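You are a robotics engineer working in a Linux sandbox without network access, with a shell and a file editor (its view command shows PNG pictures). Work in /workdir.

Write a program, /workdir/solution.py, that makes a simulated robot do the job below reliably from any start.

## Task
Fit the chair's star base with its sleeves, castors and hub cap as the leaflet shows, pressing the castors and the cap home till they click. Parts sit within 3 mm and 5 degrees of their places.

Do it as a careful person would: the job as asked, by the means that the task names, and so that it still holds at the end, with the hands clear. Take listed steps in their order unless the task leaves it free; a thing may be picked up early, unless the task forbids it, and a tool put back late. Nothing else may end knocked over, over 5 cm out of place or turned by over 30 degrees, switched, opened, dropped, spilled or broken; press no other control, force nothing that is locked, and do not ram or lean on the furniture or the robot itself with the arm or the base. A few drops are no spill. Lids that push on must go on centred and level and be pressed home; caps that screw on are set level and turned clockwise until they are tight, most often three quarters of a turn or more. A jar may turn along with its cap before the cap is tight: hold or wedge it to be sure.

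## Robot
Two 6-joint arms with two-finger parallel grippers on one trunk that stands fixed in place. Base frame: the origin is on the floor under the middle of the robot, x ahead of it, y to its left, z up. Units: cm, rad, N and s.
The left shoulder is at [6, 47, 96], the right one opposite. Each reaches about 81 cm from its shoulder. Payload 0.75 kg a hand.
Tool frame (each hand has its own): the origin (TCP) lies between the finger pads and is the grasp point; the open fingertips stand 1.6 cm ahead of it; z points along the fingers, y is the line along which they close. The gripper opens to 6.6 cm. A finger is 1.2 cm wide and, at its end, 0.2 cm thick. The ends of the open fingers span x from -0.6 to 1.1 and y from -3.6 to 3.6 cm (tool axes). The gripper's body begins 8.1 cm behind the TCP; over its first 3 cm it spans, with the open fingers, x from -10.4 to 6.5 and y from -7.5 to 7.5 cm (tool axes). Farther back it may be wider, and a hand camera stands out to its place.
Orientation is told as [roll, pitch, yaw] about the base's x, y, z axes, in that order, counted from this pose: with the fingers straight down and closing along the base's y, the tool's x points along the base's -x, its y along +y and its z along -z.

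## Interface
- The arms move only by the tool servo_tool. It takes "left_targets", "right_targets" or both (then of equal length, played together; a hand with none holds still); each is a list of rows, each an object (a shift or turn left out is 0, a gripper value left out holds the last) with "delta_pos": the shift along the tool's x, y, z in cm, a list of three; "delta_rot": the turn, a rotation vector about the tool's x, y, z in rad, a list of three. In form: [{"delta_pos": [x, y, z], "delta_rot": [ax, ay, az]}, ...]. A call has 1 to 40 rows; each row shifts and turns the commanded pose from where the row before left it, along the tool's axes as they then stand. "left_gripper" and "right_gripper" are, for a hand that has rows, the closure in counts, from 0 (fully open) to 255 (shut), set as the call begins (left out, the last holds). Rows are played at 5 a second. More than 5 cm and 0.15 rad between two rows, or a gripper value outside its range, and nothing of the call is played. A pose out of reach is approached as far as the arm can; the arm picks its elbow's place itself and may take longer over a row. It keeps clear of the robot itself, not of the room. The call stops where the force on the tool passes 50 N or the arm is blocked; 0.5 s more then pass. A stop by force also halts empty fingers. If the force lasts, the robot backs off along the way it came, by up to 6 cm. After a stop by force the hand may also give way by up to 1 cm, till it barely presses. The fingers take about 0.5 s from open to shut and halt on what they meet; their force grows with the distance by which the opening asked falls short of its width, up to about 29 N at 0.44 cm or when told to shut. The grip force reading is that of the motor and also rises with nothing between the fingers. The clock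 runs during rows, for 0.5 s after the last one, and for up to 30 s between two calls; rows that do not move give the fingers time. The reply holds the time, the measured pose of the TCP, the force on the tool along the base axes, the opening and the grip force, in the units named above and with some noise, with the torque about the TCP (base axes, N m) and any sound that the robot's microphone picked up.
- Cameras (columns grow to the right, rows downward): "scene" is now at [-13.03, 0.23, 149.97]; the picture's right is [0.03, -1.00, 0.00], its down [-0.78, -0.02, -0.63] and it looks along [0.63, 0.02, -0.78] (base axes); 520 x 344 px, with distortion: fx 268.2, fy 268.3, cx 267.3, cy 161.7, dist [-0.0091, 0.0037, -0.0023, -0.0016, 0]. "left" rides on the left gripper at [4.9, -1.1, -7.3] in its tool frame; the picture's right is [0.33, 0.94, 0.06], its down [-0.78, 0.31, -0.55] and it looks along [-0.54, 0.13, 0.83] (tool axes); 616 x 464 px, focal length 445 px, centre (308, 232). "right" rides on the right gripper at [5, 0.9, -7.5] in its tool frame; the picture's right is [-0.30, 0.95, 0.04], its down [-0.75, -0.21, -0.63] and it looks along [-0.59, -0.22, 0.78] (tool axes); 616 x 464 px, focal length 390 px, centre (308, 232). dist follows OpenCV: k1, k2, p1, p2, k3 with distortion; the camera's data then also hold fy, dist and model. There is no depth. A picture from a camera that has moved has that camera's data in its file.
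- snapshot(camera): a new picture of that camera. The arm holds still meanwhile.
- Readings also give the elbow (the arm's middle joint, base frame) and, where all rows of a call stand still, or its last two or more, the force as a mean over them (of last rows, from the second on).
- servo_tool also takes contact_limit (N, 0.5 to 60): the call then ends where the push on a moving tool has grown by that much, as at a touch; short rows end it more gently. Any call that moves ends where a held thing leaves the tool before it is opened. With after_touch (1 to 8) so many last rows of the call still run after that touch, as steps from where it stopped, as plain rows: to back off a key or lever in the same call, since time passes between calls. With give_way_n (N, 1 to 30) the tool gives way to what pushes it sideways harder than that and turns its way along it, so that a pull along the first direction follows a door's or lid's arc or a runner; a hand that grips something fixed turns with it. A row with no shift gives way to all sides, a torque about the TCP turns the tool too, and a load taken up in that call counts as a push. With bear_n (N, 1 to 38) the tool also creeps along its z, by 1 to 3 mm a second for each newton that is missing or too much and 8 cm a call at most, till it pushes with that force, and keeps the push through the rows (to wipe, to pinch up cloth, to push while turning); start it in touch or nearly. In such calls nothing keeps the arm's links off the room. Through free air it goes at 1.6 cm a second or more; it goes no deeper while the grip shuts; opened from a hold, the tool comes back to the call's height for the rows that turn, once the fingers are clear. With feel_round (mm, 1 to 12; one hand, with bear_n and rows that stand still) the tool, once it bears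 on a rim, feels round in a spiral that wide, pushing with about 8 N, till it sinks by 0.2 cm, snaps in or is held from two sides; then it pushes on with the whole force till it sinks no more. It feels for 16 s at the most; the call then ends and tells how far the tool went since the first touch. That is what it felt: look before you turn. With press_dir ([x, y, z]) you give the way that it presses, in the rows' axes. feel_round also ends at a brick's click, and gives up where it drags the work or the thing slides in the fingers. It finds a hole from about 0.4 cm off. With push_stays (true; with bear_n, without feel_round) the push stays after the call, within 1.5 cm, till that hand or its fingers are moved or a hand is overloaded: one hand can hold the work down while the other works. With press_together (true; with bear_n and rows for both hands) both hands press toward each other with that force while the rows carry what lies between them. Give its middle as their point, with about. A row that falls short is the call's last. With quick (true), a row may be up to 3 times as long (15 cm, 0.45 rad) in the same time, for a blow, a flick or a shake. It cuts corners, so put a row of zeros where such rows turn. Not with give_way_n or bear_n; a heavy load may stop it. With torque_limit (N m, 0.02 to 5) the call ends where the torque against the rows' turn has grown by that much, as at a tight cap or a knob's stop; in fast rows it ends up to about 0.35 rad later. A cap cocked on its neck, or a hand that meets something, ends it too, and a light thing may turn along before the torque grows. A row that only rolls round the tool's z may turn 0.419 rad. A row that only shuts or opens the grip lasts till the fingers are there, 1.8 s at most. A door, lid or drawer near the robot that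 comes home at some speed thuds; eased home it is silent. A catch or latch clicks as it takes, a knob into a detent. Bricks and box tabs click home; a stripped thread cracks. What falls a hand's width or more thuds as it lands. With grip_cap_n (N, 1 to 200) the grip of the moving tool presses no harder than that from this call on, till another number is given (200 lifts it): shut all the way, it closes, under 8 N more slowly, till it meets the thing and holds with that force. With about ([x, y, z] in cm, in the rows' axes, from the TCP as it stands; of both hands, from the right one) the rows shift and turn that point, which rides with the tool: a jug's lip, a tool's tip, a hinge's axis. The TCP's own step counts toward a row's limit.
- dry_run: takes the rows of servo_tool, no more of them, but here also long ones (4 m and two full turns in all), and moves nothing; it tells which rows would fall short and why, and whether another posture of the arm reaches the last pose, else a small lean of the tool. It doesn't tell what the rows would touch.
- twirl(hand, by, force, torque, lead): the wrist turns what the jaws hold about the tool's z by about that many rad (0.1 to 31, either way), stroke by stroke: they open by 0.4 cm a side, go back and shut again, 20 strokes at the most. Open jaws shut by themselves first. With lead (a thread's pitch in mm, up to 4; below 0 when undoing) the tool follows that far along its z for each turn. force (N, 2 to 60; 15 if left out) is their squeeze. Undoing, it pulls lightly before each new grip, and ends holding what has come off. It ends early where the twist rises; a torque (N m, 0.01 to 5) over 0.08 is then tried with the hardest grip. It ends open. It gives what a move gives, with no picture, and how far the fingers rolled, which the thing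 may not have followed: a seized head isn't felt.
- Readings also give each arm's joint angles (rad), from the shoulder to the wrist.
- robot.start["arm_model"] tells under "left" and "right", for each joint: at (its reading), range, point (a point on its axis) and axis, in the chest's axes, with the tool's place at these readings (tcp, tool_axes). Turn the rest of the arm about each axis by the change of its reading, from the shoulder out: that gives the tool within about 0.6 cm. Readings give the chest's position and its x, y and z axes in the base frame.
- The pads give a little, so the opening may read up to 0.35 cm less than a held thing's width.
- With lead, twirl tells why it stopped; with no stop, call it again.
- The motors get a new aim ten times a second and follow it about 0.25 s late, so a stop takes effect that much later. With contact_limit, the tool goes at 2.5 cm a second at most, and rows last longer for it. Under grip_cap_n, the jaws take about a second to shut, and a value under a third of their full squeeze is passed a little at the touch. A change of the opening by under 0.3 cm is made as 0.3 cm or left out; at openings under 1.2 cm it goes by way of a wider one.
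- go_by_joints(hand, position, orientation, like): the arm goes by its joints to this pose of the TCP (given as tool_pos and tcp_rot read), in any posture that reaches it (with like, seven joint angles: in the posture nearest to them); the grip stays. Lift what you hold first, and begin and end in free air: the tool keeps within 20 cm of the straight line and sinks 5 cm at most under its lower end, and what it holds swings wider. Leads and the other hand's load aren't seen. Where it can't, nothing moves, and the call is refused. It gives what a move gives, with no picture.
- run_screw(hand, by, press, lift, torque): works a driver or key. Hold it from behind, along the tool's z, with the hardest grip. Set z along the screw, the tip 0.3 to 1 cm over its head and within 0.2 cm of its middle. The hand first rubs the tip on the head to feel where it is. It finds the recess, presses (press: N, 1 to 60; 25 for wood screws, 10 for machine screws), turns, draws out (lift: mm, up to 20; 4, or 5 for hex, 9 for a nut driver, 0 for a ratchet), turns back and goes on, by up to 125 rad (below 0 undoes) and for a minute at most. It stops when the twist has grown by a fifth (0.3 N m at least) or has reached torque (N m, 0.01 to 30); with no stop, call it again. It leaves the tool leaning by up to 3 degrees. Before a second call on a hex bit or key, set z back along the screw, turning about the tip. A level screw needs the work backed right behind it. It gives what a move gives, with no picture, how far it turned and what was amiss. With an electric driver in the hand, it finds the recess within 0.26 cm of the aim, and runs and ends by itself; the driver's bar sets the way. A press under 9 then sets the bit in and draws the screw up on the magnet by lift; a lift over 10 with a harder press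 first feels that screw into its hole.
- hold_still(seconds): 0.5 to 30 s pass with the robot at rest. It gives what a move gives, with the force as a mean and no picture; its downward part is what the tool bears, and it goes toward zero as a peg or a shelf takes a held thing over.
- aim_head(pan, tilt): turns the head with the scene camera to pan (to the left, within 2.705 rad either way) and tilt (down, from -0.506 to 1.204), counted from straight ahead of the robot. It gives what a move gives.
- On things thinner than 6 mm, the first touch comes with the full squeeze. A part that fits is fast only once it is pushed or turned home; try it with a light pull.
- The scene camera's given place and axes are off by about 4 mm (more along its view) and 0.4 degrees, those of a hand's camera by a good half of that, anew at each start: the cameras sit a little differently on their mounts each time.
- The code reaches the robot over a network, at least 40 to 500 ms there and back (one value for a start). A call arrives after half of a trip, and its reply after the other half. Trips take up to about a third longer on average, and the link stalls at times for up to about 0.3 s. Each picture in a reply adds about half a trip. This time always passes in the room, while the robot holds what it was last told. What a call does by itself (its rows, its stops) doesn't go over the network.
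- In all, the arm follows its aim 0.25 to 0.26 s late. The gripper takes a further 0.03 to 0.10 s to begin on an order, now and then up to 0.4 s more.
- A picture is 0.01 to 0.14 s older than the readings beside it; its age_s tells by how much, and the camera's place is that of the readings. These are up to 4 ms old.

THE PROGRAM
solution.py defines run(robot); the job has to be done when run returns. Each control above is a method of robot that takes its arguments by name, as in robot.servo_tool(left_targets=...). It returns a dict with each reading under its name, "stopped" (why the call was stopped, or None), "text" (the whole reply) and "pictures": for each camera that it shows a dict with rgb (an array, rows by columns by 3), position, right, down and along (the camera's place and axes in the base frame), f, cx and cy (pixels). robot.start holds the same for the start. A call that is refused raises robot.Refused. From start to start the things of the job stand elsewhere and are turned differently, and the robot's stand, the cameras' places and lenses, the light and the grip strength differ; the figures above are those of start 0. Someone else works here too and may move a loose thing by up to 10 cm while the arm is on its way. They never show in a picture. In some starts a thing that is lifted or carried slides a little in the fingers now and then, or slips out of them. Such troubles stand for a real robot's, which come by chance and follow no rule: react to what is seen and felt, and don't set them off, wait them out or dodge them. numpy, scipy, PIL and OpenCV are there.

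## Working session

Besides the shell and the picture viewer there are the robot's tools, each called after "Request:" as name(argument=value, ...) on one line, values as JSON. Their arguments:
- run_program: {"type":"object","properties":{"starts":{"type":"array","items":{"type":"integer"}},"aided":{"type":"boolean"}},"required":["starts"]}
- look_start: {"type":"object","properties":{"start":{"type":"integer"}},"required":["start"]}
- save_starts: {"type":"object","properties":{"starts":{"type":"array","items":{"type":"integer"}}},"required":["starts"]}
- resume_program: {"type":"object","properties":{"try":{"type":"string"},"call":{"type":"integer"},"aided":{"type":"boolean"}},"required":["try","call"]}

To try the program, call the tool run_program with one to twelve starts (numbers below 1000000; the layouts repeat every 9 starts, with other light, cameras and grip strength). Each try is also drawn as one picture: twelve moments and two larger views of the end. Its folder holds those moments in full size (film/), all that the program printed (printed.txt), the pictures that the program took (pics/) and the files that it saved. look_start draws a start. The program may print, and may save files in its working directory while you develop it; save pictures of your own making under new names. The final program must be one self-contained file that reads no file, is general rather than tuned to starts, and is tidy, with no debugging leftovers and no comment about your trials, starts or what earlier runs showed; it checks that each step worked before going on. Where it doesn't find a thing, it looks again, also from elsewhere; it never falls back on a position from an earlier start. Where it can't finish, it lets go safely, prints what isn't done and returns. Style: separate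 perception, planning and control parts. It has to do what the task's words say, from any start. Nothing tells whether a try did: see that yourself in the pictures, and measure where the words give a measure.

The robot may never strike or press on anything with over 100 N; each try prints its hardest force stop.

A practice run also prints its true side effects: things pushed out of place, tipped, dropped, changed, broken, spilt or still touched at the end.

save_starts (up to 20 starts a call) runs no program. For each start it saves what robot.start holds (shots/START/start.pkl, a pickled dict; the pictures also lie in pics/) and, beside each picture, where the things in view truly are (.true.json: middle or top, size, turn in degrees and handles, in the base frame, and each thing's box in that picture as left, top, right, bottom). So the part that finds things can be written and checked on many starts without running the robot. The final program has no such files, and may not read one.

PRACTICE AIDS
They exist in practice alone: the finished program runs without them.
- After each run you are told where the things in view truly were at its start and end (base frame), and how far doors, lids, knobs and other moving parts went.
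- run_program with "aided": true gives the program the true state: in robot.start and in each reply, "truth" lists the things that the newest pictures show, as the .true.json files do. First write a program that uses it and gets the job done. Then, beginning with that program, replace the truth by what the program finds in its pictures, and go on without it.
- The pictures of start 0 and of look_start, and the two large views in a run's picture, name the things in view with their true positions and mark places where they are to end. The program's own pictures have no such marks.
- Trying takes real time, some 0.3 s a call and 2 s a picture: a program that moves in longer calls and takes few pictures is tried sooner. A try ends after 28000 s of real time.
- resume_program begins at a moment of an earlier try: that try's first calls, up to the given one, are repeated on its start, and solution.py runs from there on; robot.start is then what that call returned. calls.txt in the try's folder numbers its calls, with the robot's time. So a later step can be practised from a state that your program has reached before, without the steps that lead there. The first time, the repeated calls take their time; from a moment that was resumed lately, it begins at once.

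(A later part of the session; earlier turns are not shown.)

```bash
cd /workdir && grep -E "MISS|TURN|gap [0-5]|see" runs/016_start103/printed.txt | cut -c1-150
```

```text
[0 177s] TURN -1
[2 182s]    see base table left ok 0.99 299 step [0.04 0.05 0.03] [ 0.1  0.3 -0.1] at [51.65  2.46 73.69] yaw 114.1 
[4 186s]    see base table right ok 0.91 334 step [ 0.   -0.16  0.17] [-0.2  0.1  0.1] at [51.7   2.5  73.69] yaw 114.2 
[10 202s]    left 15 to [43.4 22.1 77.3] err [-0.61 -0.13 -0.41] rot 2.0  F [-8.  2.  0.] gap 3.26
[10 202s]    right 15 to [28.  -0.2 77.3] err [ 0.93 -0.28  0.07] rot 0.8  F [ 2. -3. -2.] gap 3.56
[15 211s]    see base table left ok 0.98 345 step [ 2.14  2.38 -0.02] [0.1 0.1 7.4] at [51.97  2.44 73.7 ] yaw 42.9 
[17 213s]    see base table right ok 0.93 345 step [-0.01  0.07 -0.24] [-0.   0.2  0.3] at [52.   2.5 73.7] yaw 43.1 
[17 213s] MISS [1.35 2.67] 7.1
[19 216s]    see base table left ok 0.99 298 step [ 0.01  0.   -0.02] [ 0.1 -0.  -0.1] at [52.03  2.49 73.71] yaw 43.0 
[21 218s]    see base table right ok 0.95 339 step [ 0.02 -0.06 -0.02] [ 0.  -0.   0.1] at [52.07  2.46 73.71] yaw 43.1 
[27 232s]    left 4 to [43.4 22.1 77.3] err [-0.1   0.36 -0.07] rot 1.1  F [-5.  6.  3.] gap 3.44
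[27 232s]    right 4 to [28.  -0.2 77.3] err [0.6  0.05 0.08] rot 0.9  F [ 8.  9. -5.] gap 3.44
[32 241s]    see base table left ok 0.99 301 step [ 0.35 -0.07 -0.07] [0.1 0.  0.7] at [51.2   0.44 73.72] yaw 37.5 
[34 243s]    see base table right ok 0.95 342 step [-0.06  0.06 -0.07] [0.  0.  0.1] at [51.15  0.44 73.72] yaw 37.6 
[34 243s] MISS [0.49 0.61] 1.6
[34 243s] TURN -1
[36 247s]    see base table left ok 0.91 320 step [-0.32  0.11  0.01] [-0.1  0.1 -0.1] at [50.92  0.47 73.72] yaw 37.6 
[38 251s]    see base table right ok 0.9 346 step [ 0.45 -0.04  0.17] [-0.1 -0.2 -0. ] at [51.13  0.68 73.72] yaw 37.6 
[48 273s]    see base table left ok 0.97 299 step [-0.07 -0.49  0.02] [-0.2  0.1 -0.4] at [51.33  0.46 73.73] yaw 37.3 
[50 275s]    see base table right ok 0.92 351 step [-0.17 -0.2   0.07] [-0.  -0.  -0.3] at [51.28  0.23 73.74] yaw 37.1 
[50 275s] MISS [0.62 0.39] 73.1
[53 278s]    see base table left ok 0.99 296 step [0.12 0.07 0.01] [-0.   0.   0.1] at [51.31  0.34 73.74] yaw 37.1 
[55 281s]    see base table right ok 0.91 350 step [-0.12 -0.08 -0.  ] [-0.  0. -0.] at [51.28  0.23 73.75] yaw 37.1 
[61 298s]    left 14 to [43.4 22.1 77.3] err [-0.48  0.05 -0.47] rot 1.5  F [-9.  3.  0.] gap 3.24
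[61 298s]    right 14 to [28.  -0.2 77.3] err [1.08 0.18 0.14] rot 1.1  F [ 2. -4.  0.] gap 3.52
[66 306s]    see base table left ok 0.97 340 step [-1.6   1.97 -0.08] [-0.   0.1  5.8] at [51.72  2.39 73.75] yaw -30.3 
[68 308s]    see base table right ok 0.95 351 step [-0.05 -0.09 -0.21] [-0.1  0.   0.2] at [51.7   2.37 73.76] yaw -30.1 
[68 308s] MISS [1.04 2.54] 5.9
[70 311s]    see base table left ok 0.98 296 step [0.01 0.06 0.01] [ 0.   0.  -0.1] at [51.75  2.4  73.76] yaw -30.2 
[72 313s]    see base table right ok 0.96 350 step [ 0.02 -0.07  0.  ] [ 0.  -0.   0.1] at [51.72  2.32 73.77] yaw -30.1 
[78 327s]    left 4 to [43.4 22.1 77.4] err [-0.33  0.52 -0.27] rot 1.7  F [-9.  6.  1.] gap 3.5
[78 327s]    right 4 to [28.  -0.2 77.4] err [ 0.95 -0.    0.12] rot 1.0  F [ 8. 10. -3.] gap 3.48
[83 336s]    see base table left ok 0.97 314 step [ 0.31  0.99 -0.03] [0.  0.1 2.2] at [51.54  1.14 73.77] yaw -32.6 
[85 338s]    see base table right ok 0.97 349 step [-0.02 -0.05 -0.06] [-0.   0.   0.1] at [51.51  1.11 73.77] yaw -32.5 
[85 338s] MISS [0.86 1.28] 3.5
[87 341s]    see base table left ok 0.99 299 step [ 0.01  0.06 -0.01] [ 0.   0.  -0.1] at [51.56  1.14 73.78] yaw -32.6 
[89 343s]    see base table right ok 0.95 353 step [ 0.01 -0.06  0.  ] [ 0.  -0.   0.1] at [51.52  1.08 73.78] yaw -32.5 
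[95 357s]    left 3 to [43.4 22.1 77.4] err [-0.07  0.29 -0.13] rot 1.1  F [-7.  4.  2.] gap 3.46
[95 357s]    right 3 to [28.  -0.2 77.4] err [ 0.64 -0.07  0.  ] rot 0.8  F [ 5.  3. -4.] gap 3.46
[100 365s]    see base table left ok 0.99 320 step [ 0.14  0.46 -0.06] [0.  0.1 1. ] at [51.32  0.5  73.78] yaw -34.1 
[102 368s]    see base table right ok 0.98 350 step [ 0.   -0.05 -0.03] [-0.  -0.   0.1] at [51.29  0.46 73.78] yaw -34.0 
[102 368s] MISS [0.64 0.63] 2.0
[102 368s] TURN 1
[104 370s]    see base table left ok 0.98 296 step [0.02 0.03 0.04] [-0.  -0.  -0.1] at [51.32  0.48 73.78] yaw -34.1 
[106 372s]    see base table right ok 0.98 338 step [-0.03 -0.02 -0.03] [-0.   0.   0.1] at [51.29  0.47 73.78] yaw -34.0 
[112 390s]    left 14 to [28.  -0.2 77.4] err [0.94 0.35 0.1 ] rot 0.8  F [ 3.  4. -0.] gap 3.56
[112 390s]    right 14 to [ 43.4 -22.5  77.4] err [-0.74  0.12 -0.21] rot 1.6  F [-10.  -3.  -1.] gap 3.36
[117 398s]    see base table left ok 1.0 277 step [-1.36 -2.71 -0.01] [-0.1  0.1 -6.9] at [52.15 -2.63 73.79] yaw 29.1 
[119 400s]    see base table right ok 0.9 339 step [-0.06 -0.12  0.02] [-0.1 -0.  -0. ] at [52.15 -2.72 73.8 ] yaw 29.0 
[119 400s] MISS [ 1.49 -2.56] -7.0
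[121 403s]    see base table left ok 0.99 299 step [0.   0.05 0.04] [-0.1  0.   0. ] at [52.11 -2.66 73.8 ] yaw 29.0 
[123 405s]    see base table right ok 0.91 340 step [-0.02 -0.1  -0.01] [-0.   0.  -0.1] at [52.15 -2.73 73.81] yaw 28.9 
[129 419s]    left 4 to [28.  -0.2 77.4] err [0.95 0.22 0.07] rot 0.8  F [ 8. -8. -5.] gap 3.5
[129 419s]    right 4 to [ 43.4 -22.5  77.4] err [-0.18 -0.51 -0.25] rot 2.0  F [-8. -7.  2.] gap 3.48
[134 428s]    see base table left ok 0.98 305 step [-0.71 -0.99 -0.01] [-0.1  0.1 -3.1] at [51.68 -1.1  73.81] yaw 32.9 
[136 430s]    see base table right ok 0.91 340 step [-0.02 -0.04  0.05] [-0. -0. -0.] at [51.66 -1.15 73.82] yaw 32.8 
[136 430s] MISS [ 1.   -0.98] -3.2
[136 430s] TURN 1
[138 435s]    see base table left ok 0.96 298 step [-0.22 -0.12 -0.07] [ 0.1  0.1 -0. ] at [51.68 -1.35 73.81] yaw 32.9 
[140 439s]    see base table right ok 0.94 334 step [-0.06  0.01 -0.12] [0.  0.1 0.1] at [51.68 -1.37 73.81] yaw 33.0 
[146 456s]    left 15 to [28.  -0.2 77.4] err [0.76 0.23 0.1 ] rot 0.6  F [ 1.  4. -1.] gap 3.52
[146 456s]    right 15 to [ 43.4 -22.5  77.4] err [-0.51  0.05 -0.35] rot 1.8  F [-8. -4.  1.] gap 3.32
[151 464s]    see base table left ok 0.96 298 step [-3.43  0.1   0.01] [ 0.1  0.1 -7.9] at [52.42 -3.04 73.82] yaw 100.1 
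[153 467s]    see base table right ok 0.91 332 step [-0.12  0.07  0.02] [-0.   0.1 -0.1] at [52.38 -3.14 73.83] yaw 100.0 
[153 467s] MISS [ 1.72 -2.97] -8.0
[155 469s]    see base table left ok 1.0 300 step [ 0.05 -0.03  0.05] [-0.   0.1  0. ] at [52.38 -3.07 73.83] yaw 100.0 
[157 472s]    see base table right ok 0.91 330 step [-0.08  0.06 -0.02] [0. 0. 0.] at [52.36 -3.14 73.83] yaw 100.0 
[163 486s]    left 5 to [28.  -0.2 77.4] err [1.16 0.21 0.09] rot 1.0  F [ 9. -8. -4.] gap 3.52
[163 486s]    right 5 to [ 43.4 -22.5  77.4] err [-0.28 -0.41 -0.36] rot 1.5  F [-8. -7.  0.] gap 3.52
[168 494s]    see base table left ok 0.98 309 step [-1.32  0.47 -0.  ] [ 0.   0.  -3.7] at [51.83 -1.43 73.83] yaw 104.0 
[170 496s]    see base table right ok 0.92 329 step [-0.07  0.03  0.03] [-0.   0.  -0.1] at [51.8  -1.5  73.84] yaw 103.9 
[170 496s] MISS [ 1.15 -1.33] -4.1
[172 499s]    see base table left ok 1.0 295 step [ 0.02 -0.    0.03] [-0.  0. -0.] at [51.78 -1.47 73.84] yaw 103.9 
[174 502s]    see base table right ok 0.91 325 step [-0.06 -0.02 -0.  ] [ 0.  0. -0.] at [51.82 -1.51 73.84] yaw 103.9 
[180 515s]    left 3 to [28.  -0.2 77.4] err [0.91 0.06 0.11] rot 0.7  F [ 9. -8. -0.] gap 3.46
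[180 515s]    right 3 to [ 43.4 -22.5  77.4] err [ 0.04 -0.3  -0.05] rot 1.3  F [-6. -7.  2.] gap 3.44
[185 524s]    see base table left ok 0.99 306 step [-0.72  0.4   0.  ] [-0.   0.  -2.2] at [51.45 -0.88 73.84] yaw 105.8 
[187 526s]    see base table right ok 0.9 329 step [-0.02 -0.05  0.02] [-0.   0.  -0.1] at [51.49 -0.87 73.84] yaw 105.8 
[187 526s] MISS [ 0.83 -0.7 ] -2.2
```

```bash
cd /workdir && wc -l src/*.py && cat src/80_job.py
```

```text
  167 src/10_geometry.py
  146 src/20_shapes.py
  214 src/30_vision.py
  225 src/35_belief.py
  165 src/50_planning.py
  162 src/60_control.py
   70 src/70_scout.py
  262 src/80_job.py
 1411 total
# ======================================================================================
# The job: fitting the parts
# ======================================================================================

IN_HAND = [0.3, 0.03, 0.3, 0.01, 0.1, 0.01]  # how far a part may slide between the fingers
ON_TABLE = [0.15, 0.15, 0, 0, 0, 0.006]      # how far the base may creep while it is worked on


class Setback(Exception):
    """An attempt did not work, and another may."""


class Fitter:
    """Fits the parts to the base."""

    def __init__(self, robot):
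        self.rig = Rig(robot)
        self.world, self.planner, self.scout = self.rig.world, self.rig.planner, Scout(self.rig)
        self.undone = [leg_seat(kind, leg).name for kind in (SLEEVE, CASTOR) for leg in range(5)] + [HUB_SEAT.name]
        self.near_leg, self.working_pose = 0, None

    def assemble(self):
        self.get_bearings()
        self.fit_all_legs(SLEEVE)
        self.fit_all_legs(CASTOR)
        self.fit(self.hand_for(CAP), HUB_SEAT)

    def get_bearings(self):
        for side in SIDES:
            self.rig.park(side)
        self.scout.find_base()
        for side in SIDES:
            self.scout.calibrate(side)
            self.rig.park(side)
        self.scout.find_parts((SLEEVE, CAP, CASTOR))
        for side in SIDES:
            self.rig.park(side)
        self.world.note_rack()
        self.working_pose = self.planner.working_pose()

    def loose(self, kind):
        if not self.world.loose(kind):
            self.scout.find_parts([kind])
        if not self.world.loose(kind):
            raise Trouble(f"no loose {kind.name} can be found")
        return self.world.loose(kind)

    def hand_for(self, kind):
        return self.planner.hand_for(self.loose(kind)[0])

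    def fit_all_legs(self, kind):
        """Serve the leg on the hand's own side, and bring the next one there; the last is served in front."""
        side = self.hand_for(kind)
        way, first = -outward(side), self.near_leg
        for number in range(5):
            if 0 < number < 4:
                self.turn_base(way)
                self.rig.park(next(other for other in SIDES if other != side))
            self.fit(side, leg_seat(kind, first + way * (1 - number)))
        self.rig.park(side)

    # Turning the base

    def turn_base(self, way):
        """Turn the base on by one leg, anticlockwise if way is 1, with a hand on each of two sockets."""
        world = self.world
        legs = {"left": self.near_leg - (way > 0), "right": self.near_leg + (way < 0)}
        self.near_leg -= way
        goal = self.working_pose @ turn(z=-self.near_leg * LEG_STEP)
        for _ in range(5):
            self.drag_base(legs, way, goal)
            miss = step_between(goal, world.local(world.base))
            if np.hypot(*miss[:2]) < 1.5 and abs(miss[5]) < 0.06:
                return
        raise Trouble("the base does not turn")

    def drag_base(self, legs, way, goal):
        rig, world, planner, base = self.rig, self.world, self.planner, self.world.base

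        def course():
            return [world.where(base)] + line(world.where(base), shift(z=world.table) @ goal, 1.0, 0.1)

        def stand_off(side):
            tool = world.where(base) @ holds[side]
            return planner.stand_off(side, tool[:3, 3], tool)

        holds = {side: planner.turning_hold(side, leg, way, course()) for side, leg in legs.items()}
        for side in SIDES:
            rig.travel(side, stand_off(side), gap=OPEN_GAP)
            self.check_base(rig.look(side))
        for side in SIDES:
            rig.glide(side, shift(z=3.5) @ world.where(base) @ holds[side])
            rig.glide(side, world.where(base) @ holds[side])
        rig.play({side: [] for side in SIDES}, rest=4, gap=0.0)
        if all(self.holds(side, BASE) for side in SIDES):
            rig.follow({side: [frame @ holds[side] for frame in course()] for side in SIDES}, rest=0)
            side = max(SIDES, key=lambda hand: rig.arms[hand].gap)
            frame = rig.tool(side) @ inverse(holds[side])
            world.put(base, None, shift(*frame[:2, 3]) @ turn(z=heading(frame[:, 0])), [1.2, 1.2, 0, 0, 0, 0.05])
        rig.play({side: [] for side in SIDES}, rest=3, gap=OPEN_GAP)
        for side in SIDES:
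            rig.lift(side, 4)
        for side in SIDES:
            rig.glide(side, stand_off(side), 2.0)
            self.check_base(rig.look(side))

    def check_base(self, view):
        self.world.belief.widen(self.world.base, ON_TABLE)
        if not self.world.see(self.world.base, view):
            raise Trouble("the base is not where it was")

    # Fitting one part

    def fit(self, side, seat):
        for _ in range(5):
            try:
                part, grasp = self.take(side, seat)
                self.insert(side, part, seat, grasp.yaw)
                self.undone.remove(seat.name)
                return
            except Setback as setback:
                print(f"{seat.name}: {setback}; trying again")
        raise Trouble(f"the {seat.name} does not go on")

    def lose(self, side, part, place, reason):
        """Look for a part that is not where it should be, round a place."""
        self.world.forget(part)
        self.rig.lift(side, 3, gap=OPEN_GAP)
        self.scout.search(side, [part.kind], [place])
        return Setback(reason)

    def holds(self, side, kind):
        return abs(self.rig.arms[side].gap - self.world.size * kind.width) < 0.45

    def take(self, side, seat):
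        """Pick up the nearest part for a seat."""
        rig, world, planner, kind = self.rig, self.world, self.planner, seat.kind
        part = min(self.loose(kind), key=lambda thing: apart(world.middle(thing), world.linkages[side].shoulder))
        grasp = planner.grasp(side, part, seat)

        def goal():
            world.belief.widen(part, [0.15, 0.15, 0.05, 0, 0, 0.02 * (not kind.is_round)])
            if not world.see(part, rig.look(side)):
                raise self.lose(side, part, world.middle(part), "the part is not where it was")
            return world.where(part) @ grasp.hold

        rig.travel(side, planner.stand_off(side, world.middle(part), world.where(part) @ grasp.hold), gap=OPEN_GAP)
        rig.glide(side, shift(z=3.3) @ goal())
        rig.glide(side, goal(), gap=planner.opening(kind))
        for _ in range(2):
            tool = goal()
            if (np.abs(step_between(tool, rig.tool(side))[:3]) < [0.25, 0.3, 0.2]).all():
                break
            rig.glide(side, tool)
        local = inverse(rig.tool(side)) @ world.where(part)
        rig.grip(side, 0.0, rest=4)
        if not self.holds(side, kind):
            rig.grip(side, planner.opening(kind))
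            raise self.lose(side, part, world.middle(part), "the fingers missed the part")
        local[1, 3] -= moved(local, world.sized(kind.middle))[1]
        world.put(part, side, local, [0.1, 0.08, 0.1, 0.02, 0.03, 0.02])
        rig.lift(side, 4)
        return part, grasp

    def check_held(self, side, part):
        """Look where the part sits in the fingers; give the picture."""
        if not self.holds(side, part.kind):
            raise self.lose(side, part, self.rig.tool(side)[:3, 3], "the part slipped out of the fingers")
        view = self.rig.look(side)
        self.world.belief.widen(part, IN_HAND)
        self.world.see(part, view, 0.55)
        return view

    def height_over(self, part, seat):
        return self.world.where(part, self.rig.joints())[2, 3] - self.planner.seat_point(seat)[2]

    def insert(self, side, part, seat, yaw):
        """Carry the held part to its seat, put it in, press it home and let go."""
        rig, world, planner, kind = self.rig, self.world, self.planner, seat.kind
        foot, clicks = world.size * kind.foot, rig.clicks

        def at(height):
            return planner.placing(part, planner.seat_point(seat) + [0, 0, height], yaw)

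        self.check_held(side, part)
        hanging = at(foot)[2, 3] - planner.seat_point(seat)[2]
        lookout = planner.facing(side, planner.seat_point(seat), (-4 * outward(side), -8, 19), at(0))
        lookout[2, 3] = max(lookout[2, 3], at(foot + 4)[2, 3])
        rig.travel(side, planner.within_reach(side, lookout if kind is CASTOR else at(foot + 5)), hanging)
        self.check_base(self.check_held(side, part))
        for _ in range(5):
            rig.glide(side, at(foot + 3.5), 1.5)
            rig.glide(side, at(foot + 1.8))
            world.see(world.base, self.check_held(side, part))
            for _ in range(3):
                rig.glide(side, at(foot + 0.6), 0.35)
                tip = moved(world.where(part, rig.joints()), [0, 0, -foot])
                if apart(tip, planner.seat_point(seat)) < 0.12:
                    break
            rig.glide(side, at(max(foot - 1.0, 0.2)), 0.25, push=2.0)
            self.check_held(side, part)
            if self.height_over(part, seat) < foot - 0.3:
                break
            rig.glide(side, at(foot + 3.5))
            self.check_base(self.check_held(side, part))
        else:
            raise Trouble(f"the {kind.name} does not enter its seat")
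        if kind is CASTOR:
            self.press(side, at(0), clicks)
        else:
            rig.glide(side, at(0.2), 0.3)
        rig.grip(side, planner.opening(kind), rest=3)
        self.make_sure(side, part, seat, clicks)

    def press(self, side, tool, clicks, forces=(6, 14, 22, 30, 38)):
        """Push down ever harder at a pose till there is a click or the fingers slip past it; then ease off."""
        rig = self.rig
        for force in forces:
            path = line(rig.tool(side), tool, 0.3) if force == forces[0] else [tool] * 3
            reply = rig.follow({side: path}, push=force)
            if rig.clicks > clicks or reply["stopped"] or rig.tool(side)[2, 3] < tool[2, 3] - 1.0:
                break
        rig.ease_off(side, tool)
        self.world.belief.widen(self.world.base, np.multiply(ON_TABLE, force / 12))

    def make_sure(self, side, part, seat, clicks):
        """Look whether a part that was let go is home, and bear down on it if it is not."""
        rig, world, planner, kind = self.rig, self.world, self.planner, seat.kind
        tool, local = rig.tool(side), inverse(world.where(world.base)) @ world.where(part, rig.joints())
        home = pose(world.sized(seat.point)) @ turn(z=heading(local[:, 0]))
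        for _ in range(3):
            world.put(part, world.base, home, [0.1, 0.1, 0.4, 0.03, 0.03, 0.08 * (not kind.is_round)])
            rig.lift(side, 4)
            rig.glide(side, planner.stand_off(side, world.middle(part), tool), 2.0, gap=OPEN_GAP)
            view = rig.look(side)
            self.check_base(view)
            if not world.see(part, view):
                raise self.lose(side, part, planner.seat_point(seat), "the part is not in its seat")
            local = world.local(part)
            if np.linalg.norm(local[:3, 3] - home[:3, 3]) < 0.22 and lean(local) < 0.07 and (
                    rig.clicks > clicks or not kind.clicks):
                return
            crown = world.sized(kind.crown)
            bearing = pose(moved(world.where(world.base) @ home, crown * [1, 0, 1]), tool[:3, :3]) @ pose(-FINGER_CORNER)
            rig.glide(side, shift(z=local[2, 3] - home[2, 3] + 1.2) @ bearing, gap=2 * crown[1])
            self.press(side, bearing, clicks, (6, 14, 22, 30, 38, 44) if kind.clicks else (8, 20))
        raise Trouble(f"the {seat.name} does not go home")

    def stand_clear(self):
        for side in SIDES:
            self.rig.lift(side, 3)
            self.rig.park(side)


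def run(robot):
    fitter = Fitter(robot)
    try:
        fitter.assemble()
    except Trouble as trouble:
        print(f"Stopped: {trouble}.")
    fitter.stand_clear()
    print("Not done: " + ", ".join(fitter.undone) if fitter.undone else "All parts are fitted.")
```

```bash
cd /workdir && cat src/50_planning.py
```

```text
# ======================================================================================
# Planning
# ======================================================================================

REACH = 58.3          # from shoulder to wrist, with some bend left in the elbow
HEADROOM = 13.5       # above the table, clear of a base that has its castors
ROBOT_FRONT = 21.0    # the robot's platform ends here

Seat = namedtuple("Seat", "kind name point")    # the point is in the base's frame
Grasp = namedtuple("Grasp", "hold yaw")         # the tool in the part's frame; the hand's yaw at the seat


def leg_seat(kind, leg):
    height = SOCKET_TOP + BEVEL + SLEEVE_TOP * (kind is CASTOR)
    return Seat(kind, f"{kind.name} of leg {leg % 5 + 1}", moved(turn(z=leg * LEG_STEP), [LEG_LENGTH, 0, height]))


HUB_SEAT = Seat(CAP, "hub cap", np.array([0, 0, HUB_TOP]))


def outward(side):
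    return 1 if side == "left" else -1


def hand_points(gap):
    """Points on the outside of the fingers, the camera and the gripper's body, in the tool's frame."""
    fingers = [(x, side * (gap / 2 + y), FINGERTIP[2] - back) for back in (0, 1, 2, 3.5, 5, 7) for side in (1, -1)
               for x in (-0.36 * back, 1.1 + 0.18 * back) for y in (0, 0.2 + 0.42 * back)]
    camera = product((4.0, 6.5), (-3, 0, 3), (-6.5,))
    body = product(np.linspace(-10.4, 6.5, 6), np.linspace(-7.5, 7.5, 7), (-8.1, -11.1))
    return np.array([*fingers, *camera, *body])


class Planner:
    """Chooses poses and paths for the hands from what is known of the world."""

    def __init__(self, world):
        self.world = world

    def bearing(self, side, point):
        return heading(point - self.world.linkages[side].shoulder)

    def stretch(self, side, tool):
        return np.linalg.norm(self.world.linkages[side].wrist(tool))

    def seat_point(self, seat):
        return moved(self.world.where(self.world.base), self.world.sized(seat.point))

    def opening(self, kind):
        return min(self.world.size * kind.width + 2.0, OPEN_GAP)

    def parking(self, side):
        return hand_pose([28, 42 * outward(side), self.world.table + 28])

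    def within_reach(self, side, tool):
        """The pose, drawn toward the shoulder if it is too far from it."""
        wrist = self.world.linkages[side].wrist(tool)
        excess = max(np.hypot(*wrist[:2]) - np.sqrt(REACH**2 - wrist[2]**2), 0)
        return shift(*(-excess * unit(wrist[:2]))) @ tool

    def room(self, tool, gap=OPEN_GAP, ignored=None):
        """About how far the hand keeps from the table, the robot's platform and the things."""
        world, points = self.world, moved(tool, hand_points(gap))
        platform = np.maximum(points[:, 0] - ROBOT_FRONT, points[:, 2] - world.linkages["left"].shoulder[2] + 12.5)
        return min(points[:, 2].min() - world.table, platform.min(), world.room_at(points, ignored),
                   *(holder.distance(points) for holder in world.holders))

    def facing(self, side, target, sight, tool):
        """A tool's pose, shifted so that the target lies at a point of its camera's frame."""
        return self.within_reach(side, pose(target - moved(tool @ self.world.mount(side), sight)) @ tool)

    def viewpoint(self, side, target, distance, swing=0.0, tilt=0.0):
        tool = hand_pose(target, self.bearing(side, target) + swing, tilt)
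        return self.facing(side, target, (0, 0, distance), tool)

    def stand_off(self, side, target, tool, sight=(0, 0, 18)):
        """A pose from which to look at a target, with a free way between it and the air above a working pose."""
        above, lowest = shift(z=4) @ tool, self.facing(side, target, sight, tool)
        wanted = min(self.room(above), 1.5)
        poses = [self.within_reach(side, shift(z=height) @ lowest) for height in range(12)]
        return next((end for end in poses if min(map(self.room, line(above, end, 2.0))) >= wanted), poses[-1])

    def route(self, side, start, goal, hanging):
        """Up, across and down, so that what hangs below the tool passes over all that is on the table."""
        linkage, level = self.world.linkages[side], self.world.table + HEADROOM + hanging
        first, second = (self.within_reach(side, shift(z=max(level - end[2, 3], 0)) @ end) for end in (start, goal))
        joints = linkage.solve(first), linkage.solve(second)
        count = len(line(first, second)) + 1
        across = [self.within_reach(side, pose(position, linkage.forward(q)[:3, :3])) for position, q in
                  zip(np.linspace(first[:3, 3], second[:3, 3], count), np.linspace(*joints, count))]
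        return line(start, first, 2.0) + across[1:] + line(second, goal, 2.0)

    def awkwardness(self, side, tool, gap, ignored=None):
        """A cost for working at a pose: infinite if the arm cannot, high where the hand has little room."""
        linkage, room = self.world.linkages[side], self.room(tool, gap, ignored)
        q, stretch = linkage.solve(tool), max(self.stretch(side, tool), self.stretch(side, shift(z=4) @ tool))
        leeway = min((q - linkage.limits[:, 0]).min(), (linkage.limits[:, 1] - q).min(), q[4] - 0.1)
        if stretch > REACH or leeway < 0.15:
            return np.inf
        return 2 * max(0.5 - room, 0) + 0.1 * abs(q[5]) + 0.1 * abs(q[3]) + 0.08 * max(stretch + 2 - REACH, 0)

    def grasp(self, side, part, seat):
        """How to hold a part so that the hand can both take it and bring it home."""
        world, kind, point = self.world, part.kind, self.seat_point(seat)
        frame, gap, options = world.where(part), self.opening(kind), []
        for tilt in np.arange(0.1, 0.86, 0.05):
            holds = [hand_pose(world.sized(kind.grip), spin, tilt) @ pose(-FINGERTIP)
                     for spin in np.linspace(0, 2 * np.pi, 24 if kind.is_round else 2, endpoint=False)]
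            yaws = self.bearing(side, point) + np.arange(-3, 4) * 0.35
            taking = [self.awkwardness(side, frame @ hold, gap, part) for hold in holds]
            fitting = [self.awkwardness(side, pose(point) @ turn(z=yaw) @ holds[0], gap, world.base) for yaw in yaws]
            cost = min(taking) + min(fitting) + abs(tilt - kind.tilt)
            options.append((cost, Grasp(holds[np.argmin(taking)], yaws[np.argmin(fitting)])))
        cost, grasp = min(options, key=lambda option: option[0])
        if np.isinf(cost):
            raise Trouble(f"the {side} hand cannot reach both the {kind.name} and its seat")
        return grasp

    def placing(self, part, point, yaw):
        """The tool's pose at which the part that it holds stands upright at a point."""
        local = self.world.local(part)
        up = local[:3, 2]
        across = unit(np.array([0, 1, 0]) - up * up[1])
        return pose(point) @ turn(z=yaw) @ inverse(pose(local[:3, 3], np.c_[np.cross(across, up), across, up]))

    def socket_hold(self, leg, tilt, beyond=0.0):
        """The tool that grips a leg's socket from outside, in the base's frame."""
        point = self.world.sized(BASE.grip) + [beyond, 0, 0]
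        return turn(z=leg * LEG_STEP) @ hand_pose(point, np.pi, tilt) @ pose(-FINGERTIP)

    def working_pose(self):
        """Where the base, its first leg toward the robot, is easiest to reach; close to where it lies."""
        world, hub = self.world, self.world.middle(self.world.base)
        others = [world.middle(thing) for thing in world.things if thing.carrier is None and thing is not world.base]
        room = min([BASE.radius * world.size + 7.5] + [apart(hub, other) for other in others])
        holds = [("left", -1), ("left", 0), ("right", 0), ("right", 1)]

        def strain(frame):
            stretches = [self.stretch(side, frame @ self.socket_hold(leg, 0.45)) for side, leg in holds]
            stretches += [apart(frame[:3, 3], world.linkages[self.hand_for(cap)].shoulder) - 10 for cap in world.loose(CAP)]
            return np.logaddexp.reduce(stretches + [52]) + 0.2 * apart(frame[:3, 3], hub) + abs(frame[1, 0])

        places = [hub + [x, y, 0] for x, y in product(range(-4, 1), range(-9, 10))]
        return shift(z=-world.table) @ min((pose(place) @ turn(z=np.pi + bias) for place in places for bias in np.linspace(-0.3, 0.3, 13)
                    if all(apart(place, other) >= room for other in others)), key=strain)

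    def hand_for(self, part):
        return "left" if self.world.middle(part)[1] > self.world.middle(self.world.base)[1] else "right"

    def turning_hold(self, side, leg, way, course):
        """The hold on a leg's socket that a hand can keep while the base runs through a course.

        The drag draws the leading fingers toward the hub and the trailing ones away from it, so each starts out
        a little to the other side.
        """
        def strain(option):
            tilt, hold = option
            tools = [frame @ hold for frame in course[::2] + course[-1:]]
            return (min(max(self.awkwardness(side, tool, OPEN_GAP, self.world.base) for tool in tools), 10) + tilt
                    + max(max(self.stretch(side, tool) for tool in tools) - REACH, 0))

        beyond = -0.4 * way * outward(side)
        return min(((tilt, self.socket_hold(leg, tilt, beyond)) for tilt in np.arange(0.1, 0.8, 0.05)), key=strain)[1]
```

```bash
cd /workdir && cat src/60_control.py && cat src/70_scout.py
```

```text
# ======================================================================================
# Control: moving the soft arms to true poses
# ======================================================================================

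STIFFNESS = np.array([43.0, 265.0, 227.0, 10.0, 37.0, 10.4])  # of the joints, in N m / rad
# How far each joint sags from its aim, and how far it trails it: outright, and for each m of overhang.
SAG = np.array([[0, 2.2, 7.5, 0, 0, 0], [0, 50.0, 0, 0, 0, 0]]) * 1e-3
DEAD_BAND = np.array([[2.8, 6.0, 7.3, 2.5, 3.6, 3.5], [0, 31.0, 0, 0, 0, 0]]) * 1e-3
TRIM_RATE = np.array([0.04, 0.35, 0.15, 0.04, 0.1, 0.04])


def read_pose(reply, side):
    return pose(reply[side + "_tool_pos"], Rotation.from_euler("xyz", reply[side + "_tcp_rot"]).as_matrix()) @ DOWN


def closure(gap):
    """The gripper's count for an opening."""
    return int(np.clip(round(255 * (1 - gap / OPEN_GAP)), 0, 255))


class Arm:
    """One arm's readings and the pose that its motors aim at."""

    def __init__(self, side, start):
        self.side = side
        self.linkage = Linkage(start["arm_model"][side], start["chest position"])
        self.aim, self.aim_known = read_pose(start, side), False
        self.way, self.push = np.zeros(6), 0.0  # each joint's sense of motion, from -1 to 1; the downward force
        self.trims = np.zeros((2, 6))           # learnt leads for joints that go backward and forward
        self.read(start)

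    def read(self, reply):
        self.q = self.linkage.solve(read_pose(reply, self.side))
        self.gap = reply[self.side + "_finger_gap"]
        self.force = np.array(reply.get(self.side + "_mean force", reply[self.side + "_wrist_force"]), float)

    def lead(self, q):
        """What must be added to the joints' aim against their sag and friction."""
        load = np.array([1, self.linkage.overhang(q)])
        trim = self.trims.mean(0) + self.way * (self.trims[1] - self.trims[0]) / 2
        return self.way * (load @ DEAD_BAND) - load @ SAG + trim

    def learn(self, goal):
        """Trim the leads by what a move through free air has missed."""
        self.trims += [self.way < -0.95, self.way > 0.95] * TRIM_RATE * np.clip(goal - self.q, -0.01, 0.01)

    def aims_for(self, course, push=0.0):
        """The aims that take the joints through a list of angles, while the downward push grows to a force."""
        aims, last = [], self.q
        for q, force in zip(course, np.linspace(self.push, push, len(course) + 1)[1:]):
            self.way = np.clip(0.7 * self.way + (q - last) / 0.004, -1, 1)
            aims.append(self.linkage.forward(q + self.lead(q) + force * self.linkage.levers(q, FINGERTIP) / STIFFNESS))
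            last = q
        self.push = push
        return aims


class Rig:
    """The robot, commanded in true poses."""

    def __init__(self, robot):
        self.robot = robot
        self.arms = {side: Arm(side, robot.start) for side in SIDES}
        self.world = World(robot.start, {side: arm.linkage for side, arm in self.arms.items()})
        self.planner, self.clicks = Planner(self.world), 0

    def joints(self):
        return {side: arm.q for side, arm in self.arms.items()}

    def tool(self, side):
        return self.world.tool(side, self.arms[side].q)

    def readings_for(self, side, tool):
        """The joint readings at which the tool truly has a pose."""
        q = self.arms[side].linkage.solve(tool)
        return q - self.world.joint_errors(side, q)

    def call(self, control, **arguments):
        try:
            reply = getattr(self.robot, control)(**arguments)
        except self.robot.Refused as refusal:
            raise Trouble(f"{control} was refused: {refusal}") from None
        for side, arm in self.arms.items():
            before = arm.q
            arm.read(reply)
            self.world.note_motion(side, arm.q - before)
        self.clicks += any(sound in str(reply.get("heard")) for sound in ("snap", "click"))
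        return reply

    def look(self, camera):
        picture = self.robot.snapshot(camera=camera)["pictures"][camera]
        if camera in SIDES:
            arm = self.arms[camera]
            arm.q = arm.linkage.solve(camera_pose(picture) @ inverse(self.world.mounts[camera]))
        return View(camera, picture, self.joints(), {side: arm.gap for side, arm in self.arms.items()})

    def play(self, aims, rest=2, gap=None, **options):
        """Send lists of aims, of equal length, for one or both hands; then rest for some rows."""
        courses = {side: [self.arms[side].aim] + course for side, course in aims.items()}
        steps = np.array([[step_between(*pair) for pair in zip(course, course[1:])] for course in courses.values()])
        rows = {side: [] for side in aims}
        for column in steps.swapaxes(0, 1):
            parts = int(1 + max(np.linalg.norm(column[:, :3], axis=1).max() / 4.8, np.linalg.norm(column[:, 3:], axis=1).max() / 0.145))
            for side, step in zip(aims, column):
                for i in range(parts):
                    part = step_between(nudge(step * i / parts), nudge(step * (i + 1) / parts))
                    rows[side].append({"delta_pos": part[:3].tolist(), "delta_rot": part[3:].tolist()})
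        for side, course in courses.items():
            rows[side] += [{}] * rest
            self.arms[side].aim = course[-1]
            if gap is not None:
                options[side + "_gripper"] = closure(gap)
        for first in range(0, max(map(len, rows.values())), 40):
            reply = self.call("servo_tool", **options, **{side + "_targets": rows[side][first:first + 40] for side in rows})
            if reply["stopped"] or "out of reach" in reply["text"]:
                for arm in (self.arms[side] for side in rows):
                    arm.aim, arm.aim_known, arm.push = arm.linkage.forward(arm.q + arm.lead(arm.q)), False, 0.0
                break
        return reply

    def follow(self, paths, push=0.0, **options):
        """Take one or both tools through lists of true poses."""
        courses = {side: [self.readings_for(side, tool) for tool in path] for side, path in paths.items()}
        reply = self.play({side: self.arms[side].aims_for(courses[side], push) for side in paths}, **options)
        for side, course in courses.items():
            if len(paths) == 1 and not push and self.arms[side].aim_known:
                self.arms[side].learn(course[-1])
        return reply

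    def glide(self, side, goal, stride=0.7, **options):
        return self.follow({side: line(self.tool(side), goal, stride)}, **options)

    def ease_off(self, side, tool):
        """Stop pushing at a pose, without pulling."""
        arm, q = self.arms[side], self.readings_for(side, tool)
        arm.way, arm.push = np.zeros(6), 0.0
        self.play({side: line(arm.aim, arm.linkage.forward(q + arm.lead(q)), 1.0)})

    def lift(self, side, height, **options):
        return self.glide(side, self.planner.within_reach(side, shift(z=height) @ self.tool(side)), **options)

    def travel(self, side, goal, hanging=FINGERTIP[2], **options):
        self.renew_aim(side)
        return self.follow({side: self.planner.route(side, self.tool(side), goal, hanging)}, **options)

    def park(self, side):
        self.travel(side, self.planner.parking(side))

    def grip(self, side, gap, **options):
        return self.play({side: []}, gap=gap, **options)

    def renew_aim(self, side):
        """After a stop the motors' aim is not known: set it outright.  The hand must be in free air."""
        arm = self.arms[side]
        if not arm.aim_known:
            arm.way = np.zeros(6)
            aim = arm.linkage.forward(arm.q + arm.lead(arm.q))
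            self.call("go_by_joints", hand=side, position=aim[:3, 3].tolist(), like=arm.linkage.as_read(arm.q),
                      orientation=Rotation.from_matrix((aim @ DOWN)[:3, :3]).as_euler("xyz").tolist())
            arm.aim, arm.aim_known = aim, True


# ======================================================================================
# The job: looking round
# ======================================================================================

class Scout:
    """Takes the cameras to where they can find the base and the parts."""

    def __init__(self, rig):
        self.rig, self.world, self.planner = rig, rig.world, rig.planner

    def view_from(self, side, tool, **options):
        self.rig.travel(side, tool, **options)
        return self.rig.look(side)

    def overviews(self, centre):
        """Pictures of the table, from elsewhere each time."""
        yield self.rig.look("scene")
        if "head pan, tilt" in self.rig.robot.start:
            for pan, tilt in ((0.0, 0.85), (0.35, 0.75), (-0.35, 0.75)):
                self.rig.call("aim_head", pan=pan, tilt=tilt)
                yield self.rig.look("scene")
        for side in SIDES:
            view = self.view_from(side, self.planner.viewpoint(side, centre, 50))
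            self.rig.park(side)
            yield view

    def find_base(self):
        centre = np.array([58.0, 0.0, self.world.table])
        if not any(self.world.discover_base(view, centre, 32) for view in self.overviews(centre)):
            raise Trouble("the base is nowhere to be seen")

    def calibrate(self, side):
        """Learn an arm's errors by looking at its fingers, and at the base from several postures."""
        hub = self.world.middle(self.world.base)
        seen = 0
        for aside, distance, swing, tilt in ((0, 42, 0, 0), (0.5, 32, -0.5, 0.15), (-0.5, 30, 0.55, 0.2),
                                             (0.2, 26, 0.1, 0.35), (-0.3, 38, -0.3, 0), (0.3, 38, 0.4, 0)):
            target = moved(pose(hub) @ turn(z=self.planner.bearing(side, hub) + aside), [-10, 0, LEG_TOP])
            view = self.view_from(side, self.planner.viewpoint(side, target, distance, swing, tilt), gap=OPEN_GAP)
            self.world.see_fingers(view)
            seen += self.world.see(self.world.base, view, 0.7)
            if seen == 4:
                return
        if seen < 2:
            raise Trouble(f"the {side} camera does not find the base")

    def search(self, side, kinds, places):
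        """Look at places on the table, twice over, till no part of these kinds is missing."""
        for swing, place in product((0.0, 0.7, -0.7), places):
            wanted = [kind for kind in kinds if self.world.missing(kind)]
            if not wanted:
                return
            self.glance(side, wanted, place, swing)

    def glance(self, side, kinds, place, swing):
        target = np.array([place[0], place[1], self.world.table + 3])
        view = self.view_from(side, self.planner.viewpoint(side, target, 33, swing), gap=OPEN_GAP)
        for kind in kinds:
            self.world.discover_parts(kind, view, kind.rests, target, 18)

    def find_parts(self, kinds):
        """Search the table on both sides of the base, from near to far."""
        hub = self.world.middle(self.world.base)
        for swing, lane, side, ahead in product((0.0, 0.6, -0.6), (38, 52), SIDES, (44, 60)):
            wanted = [kind for kind in kinds if self.world.missing(kind)]
            if not wanted:
                return
            self.glance(side, wanted, (ahead, hub[1] + lane * outward(side)), swing)
```

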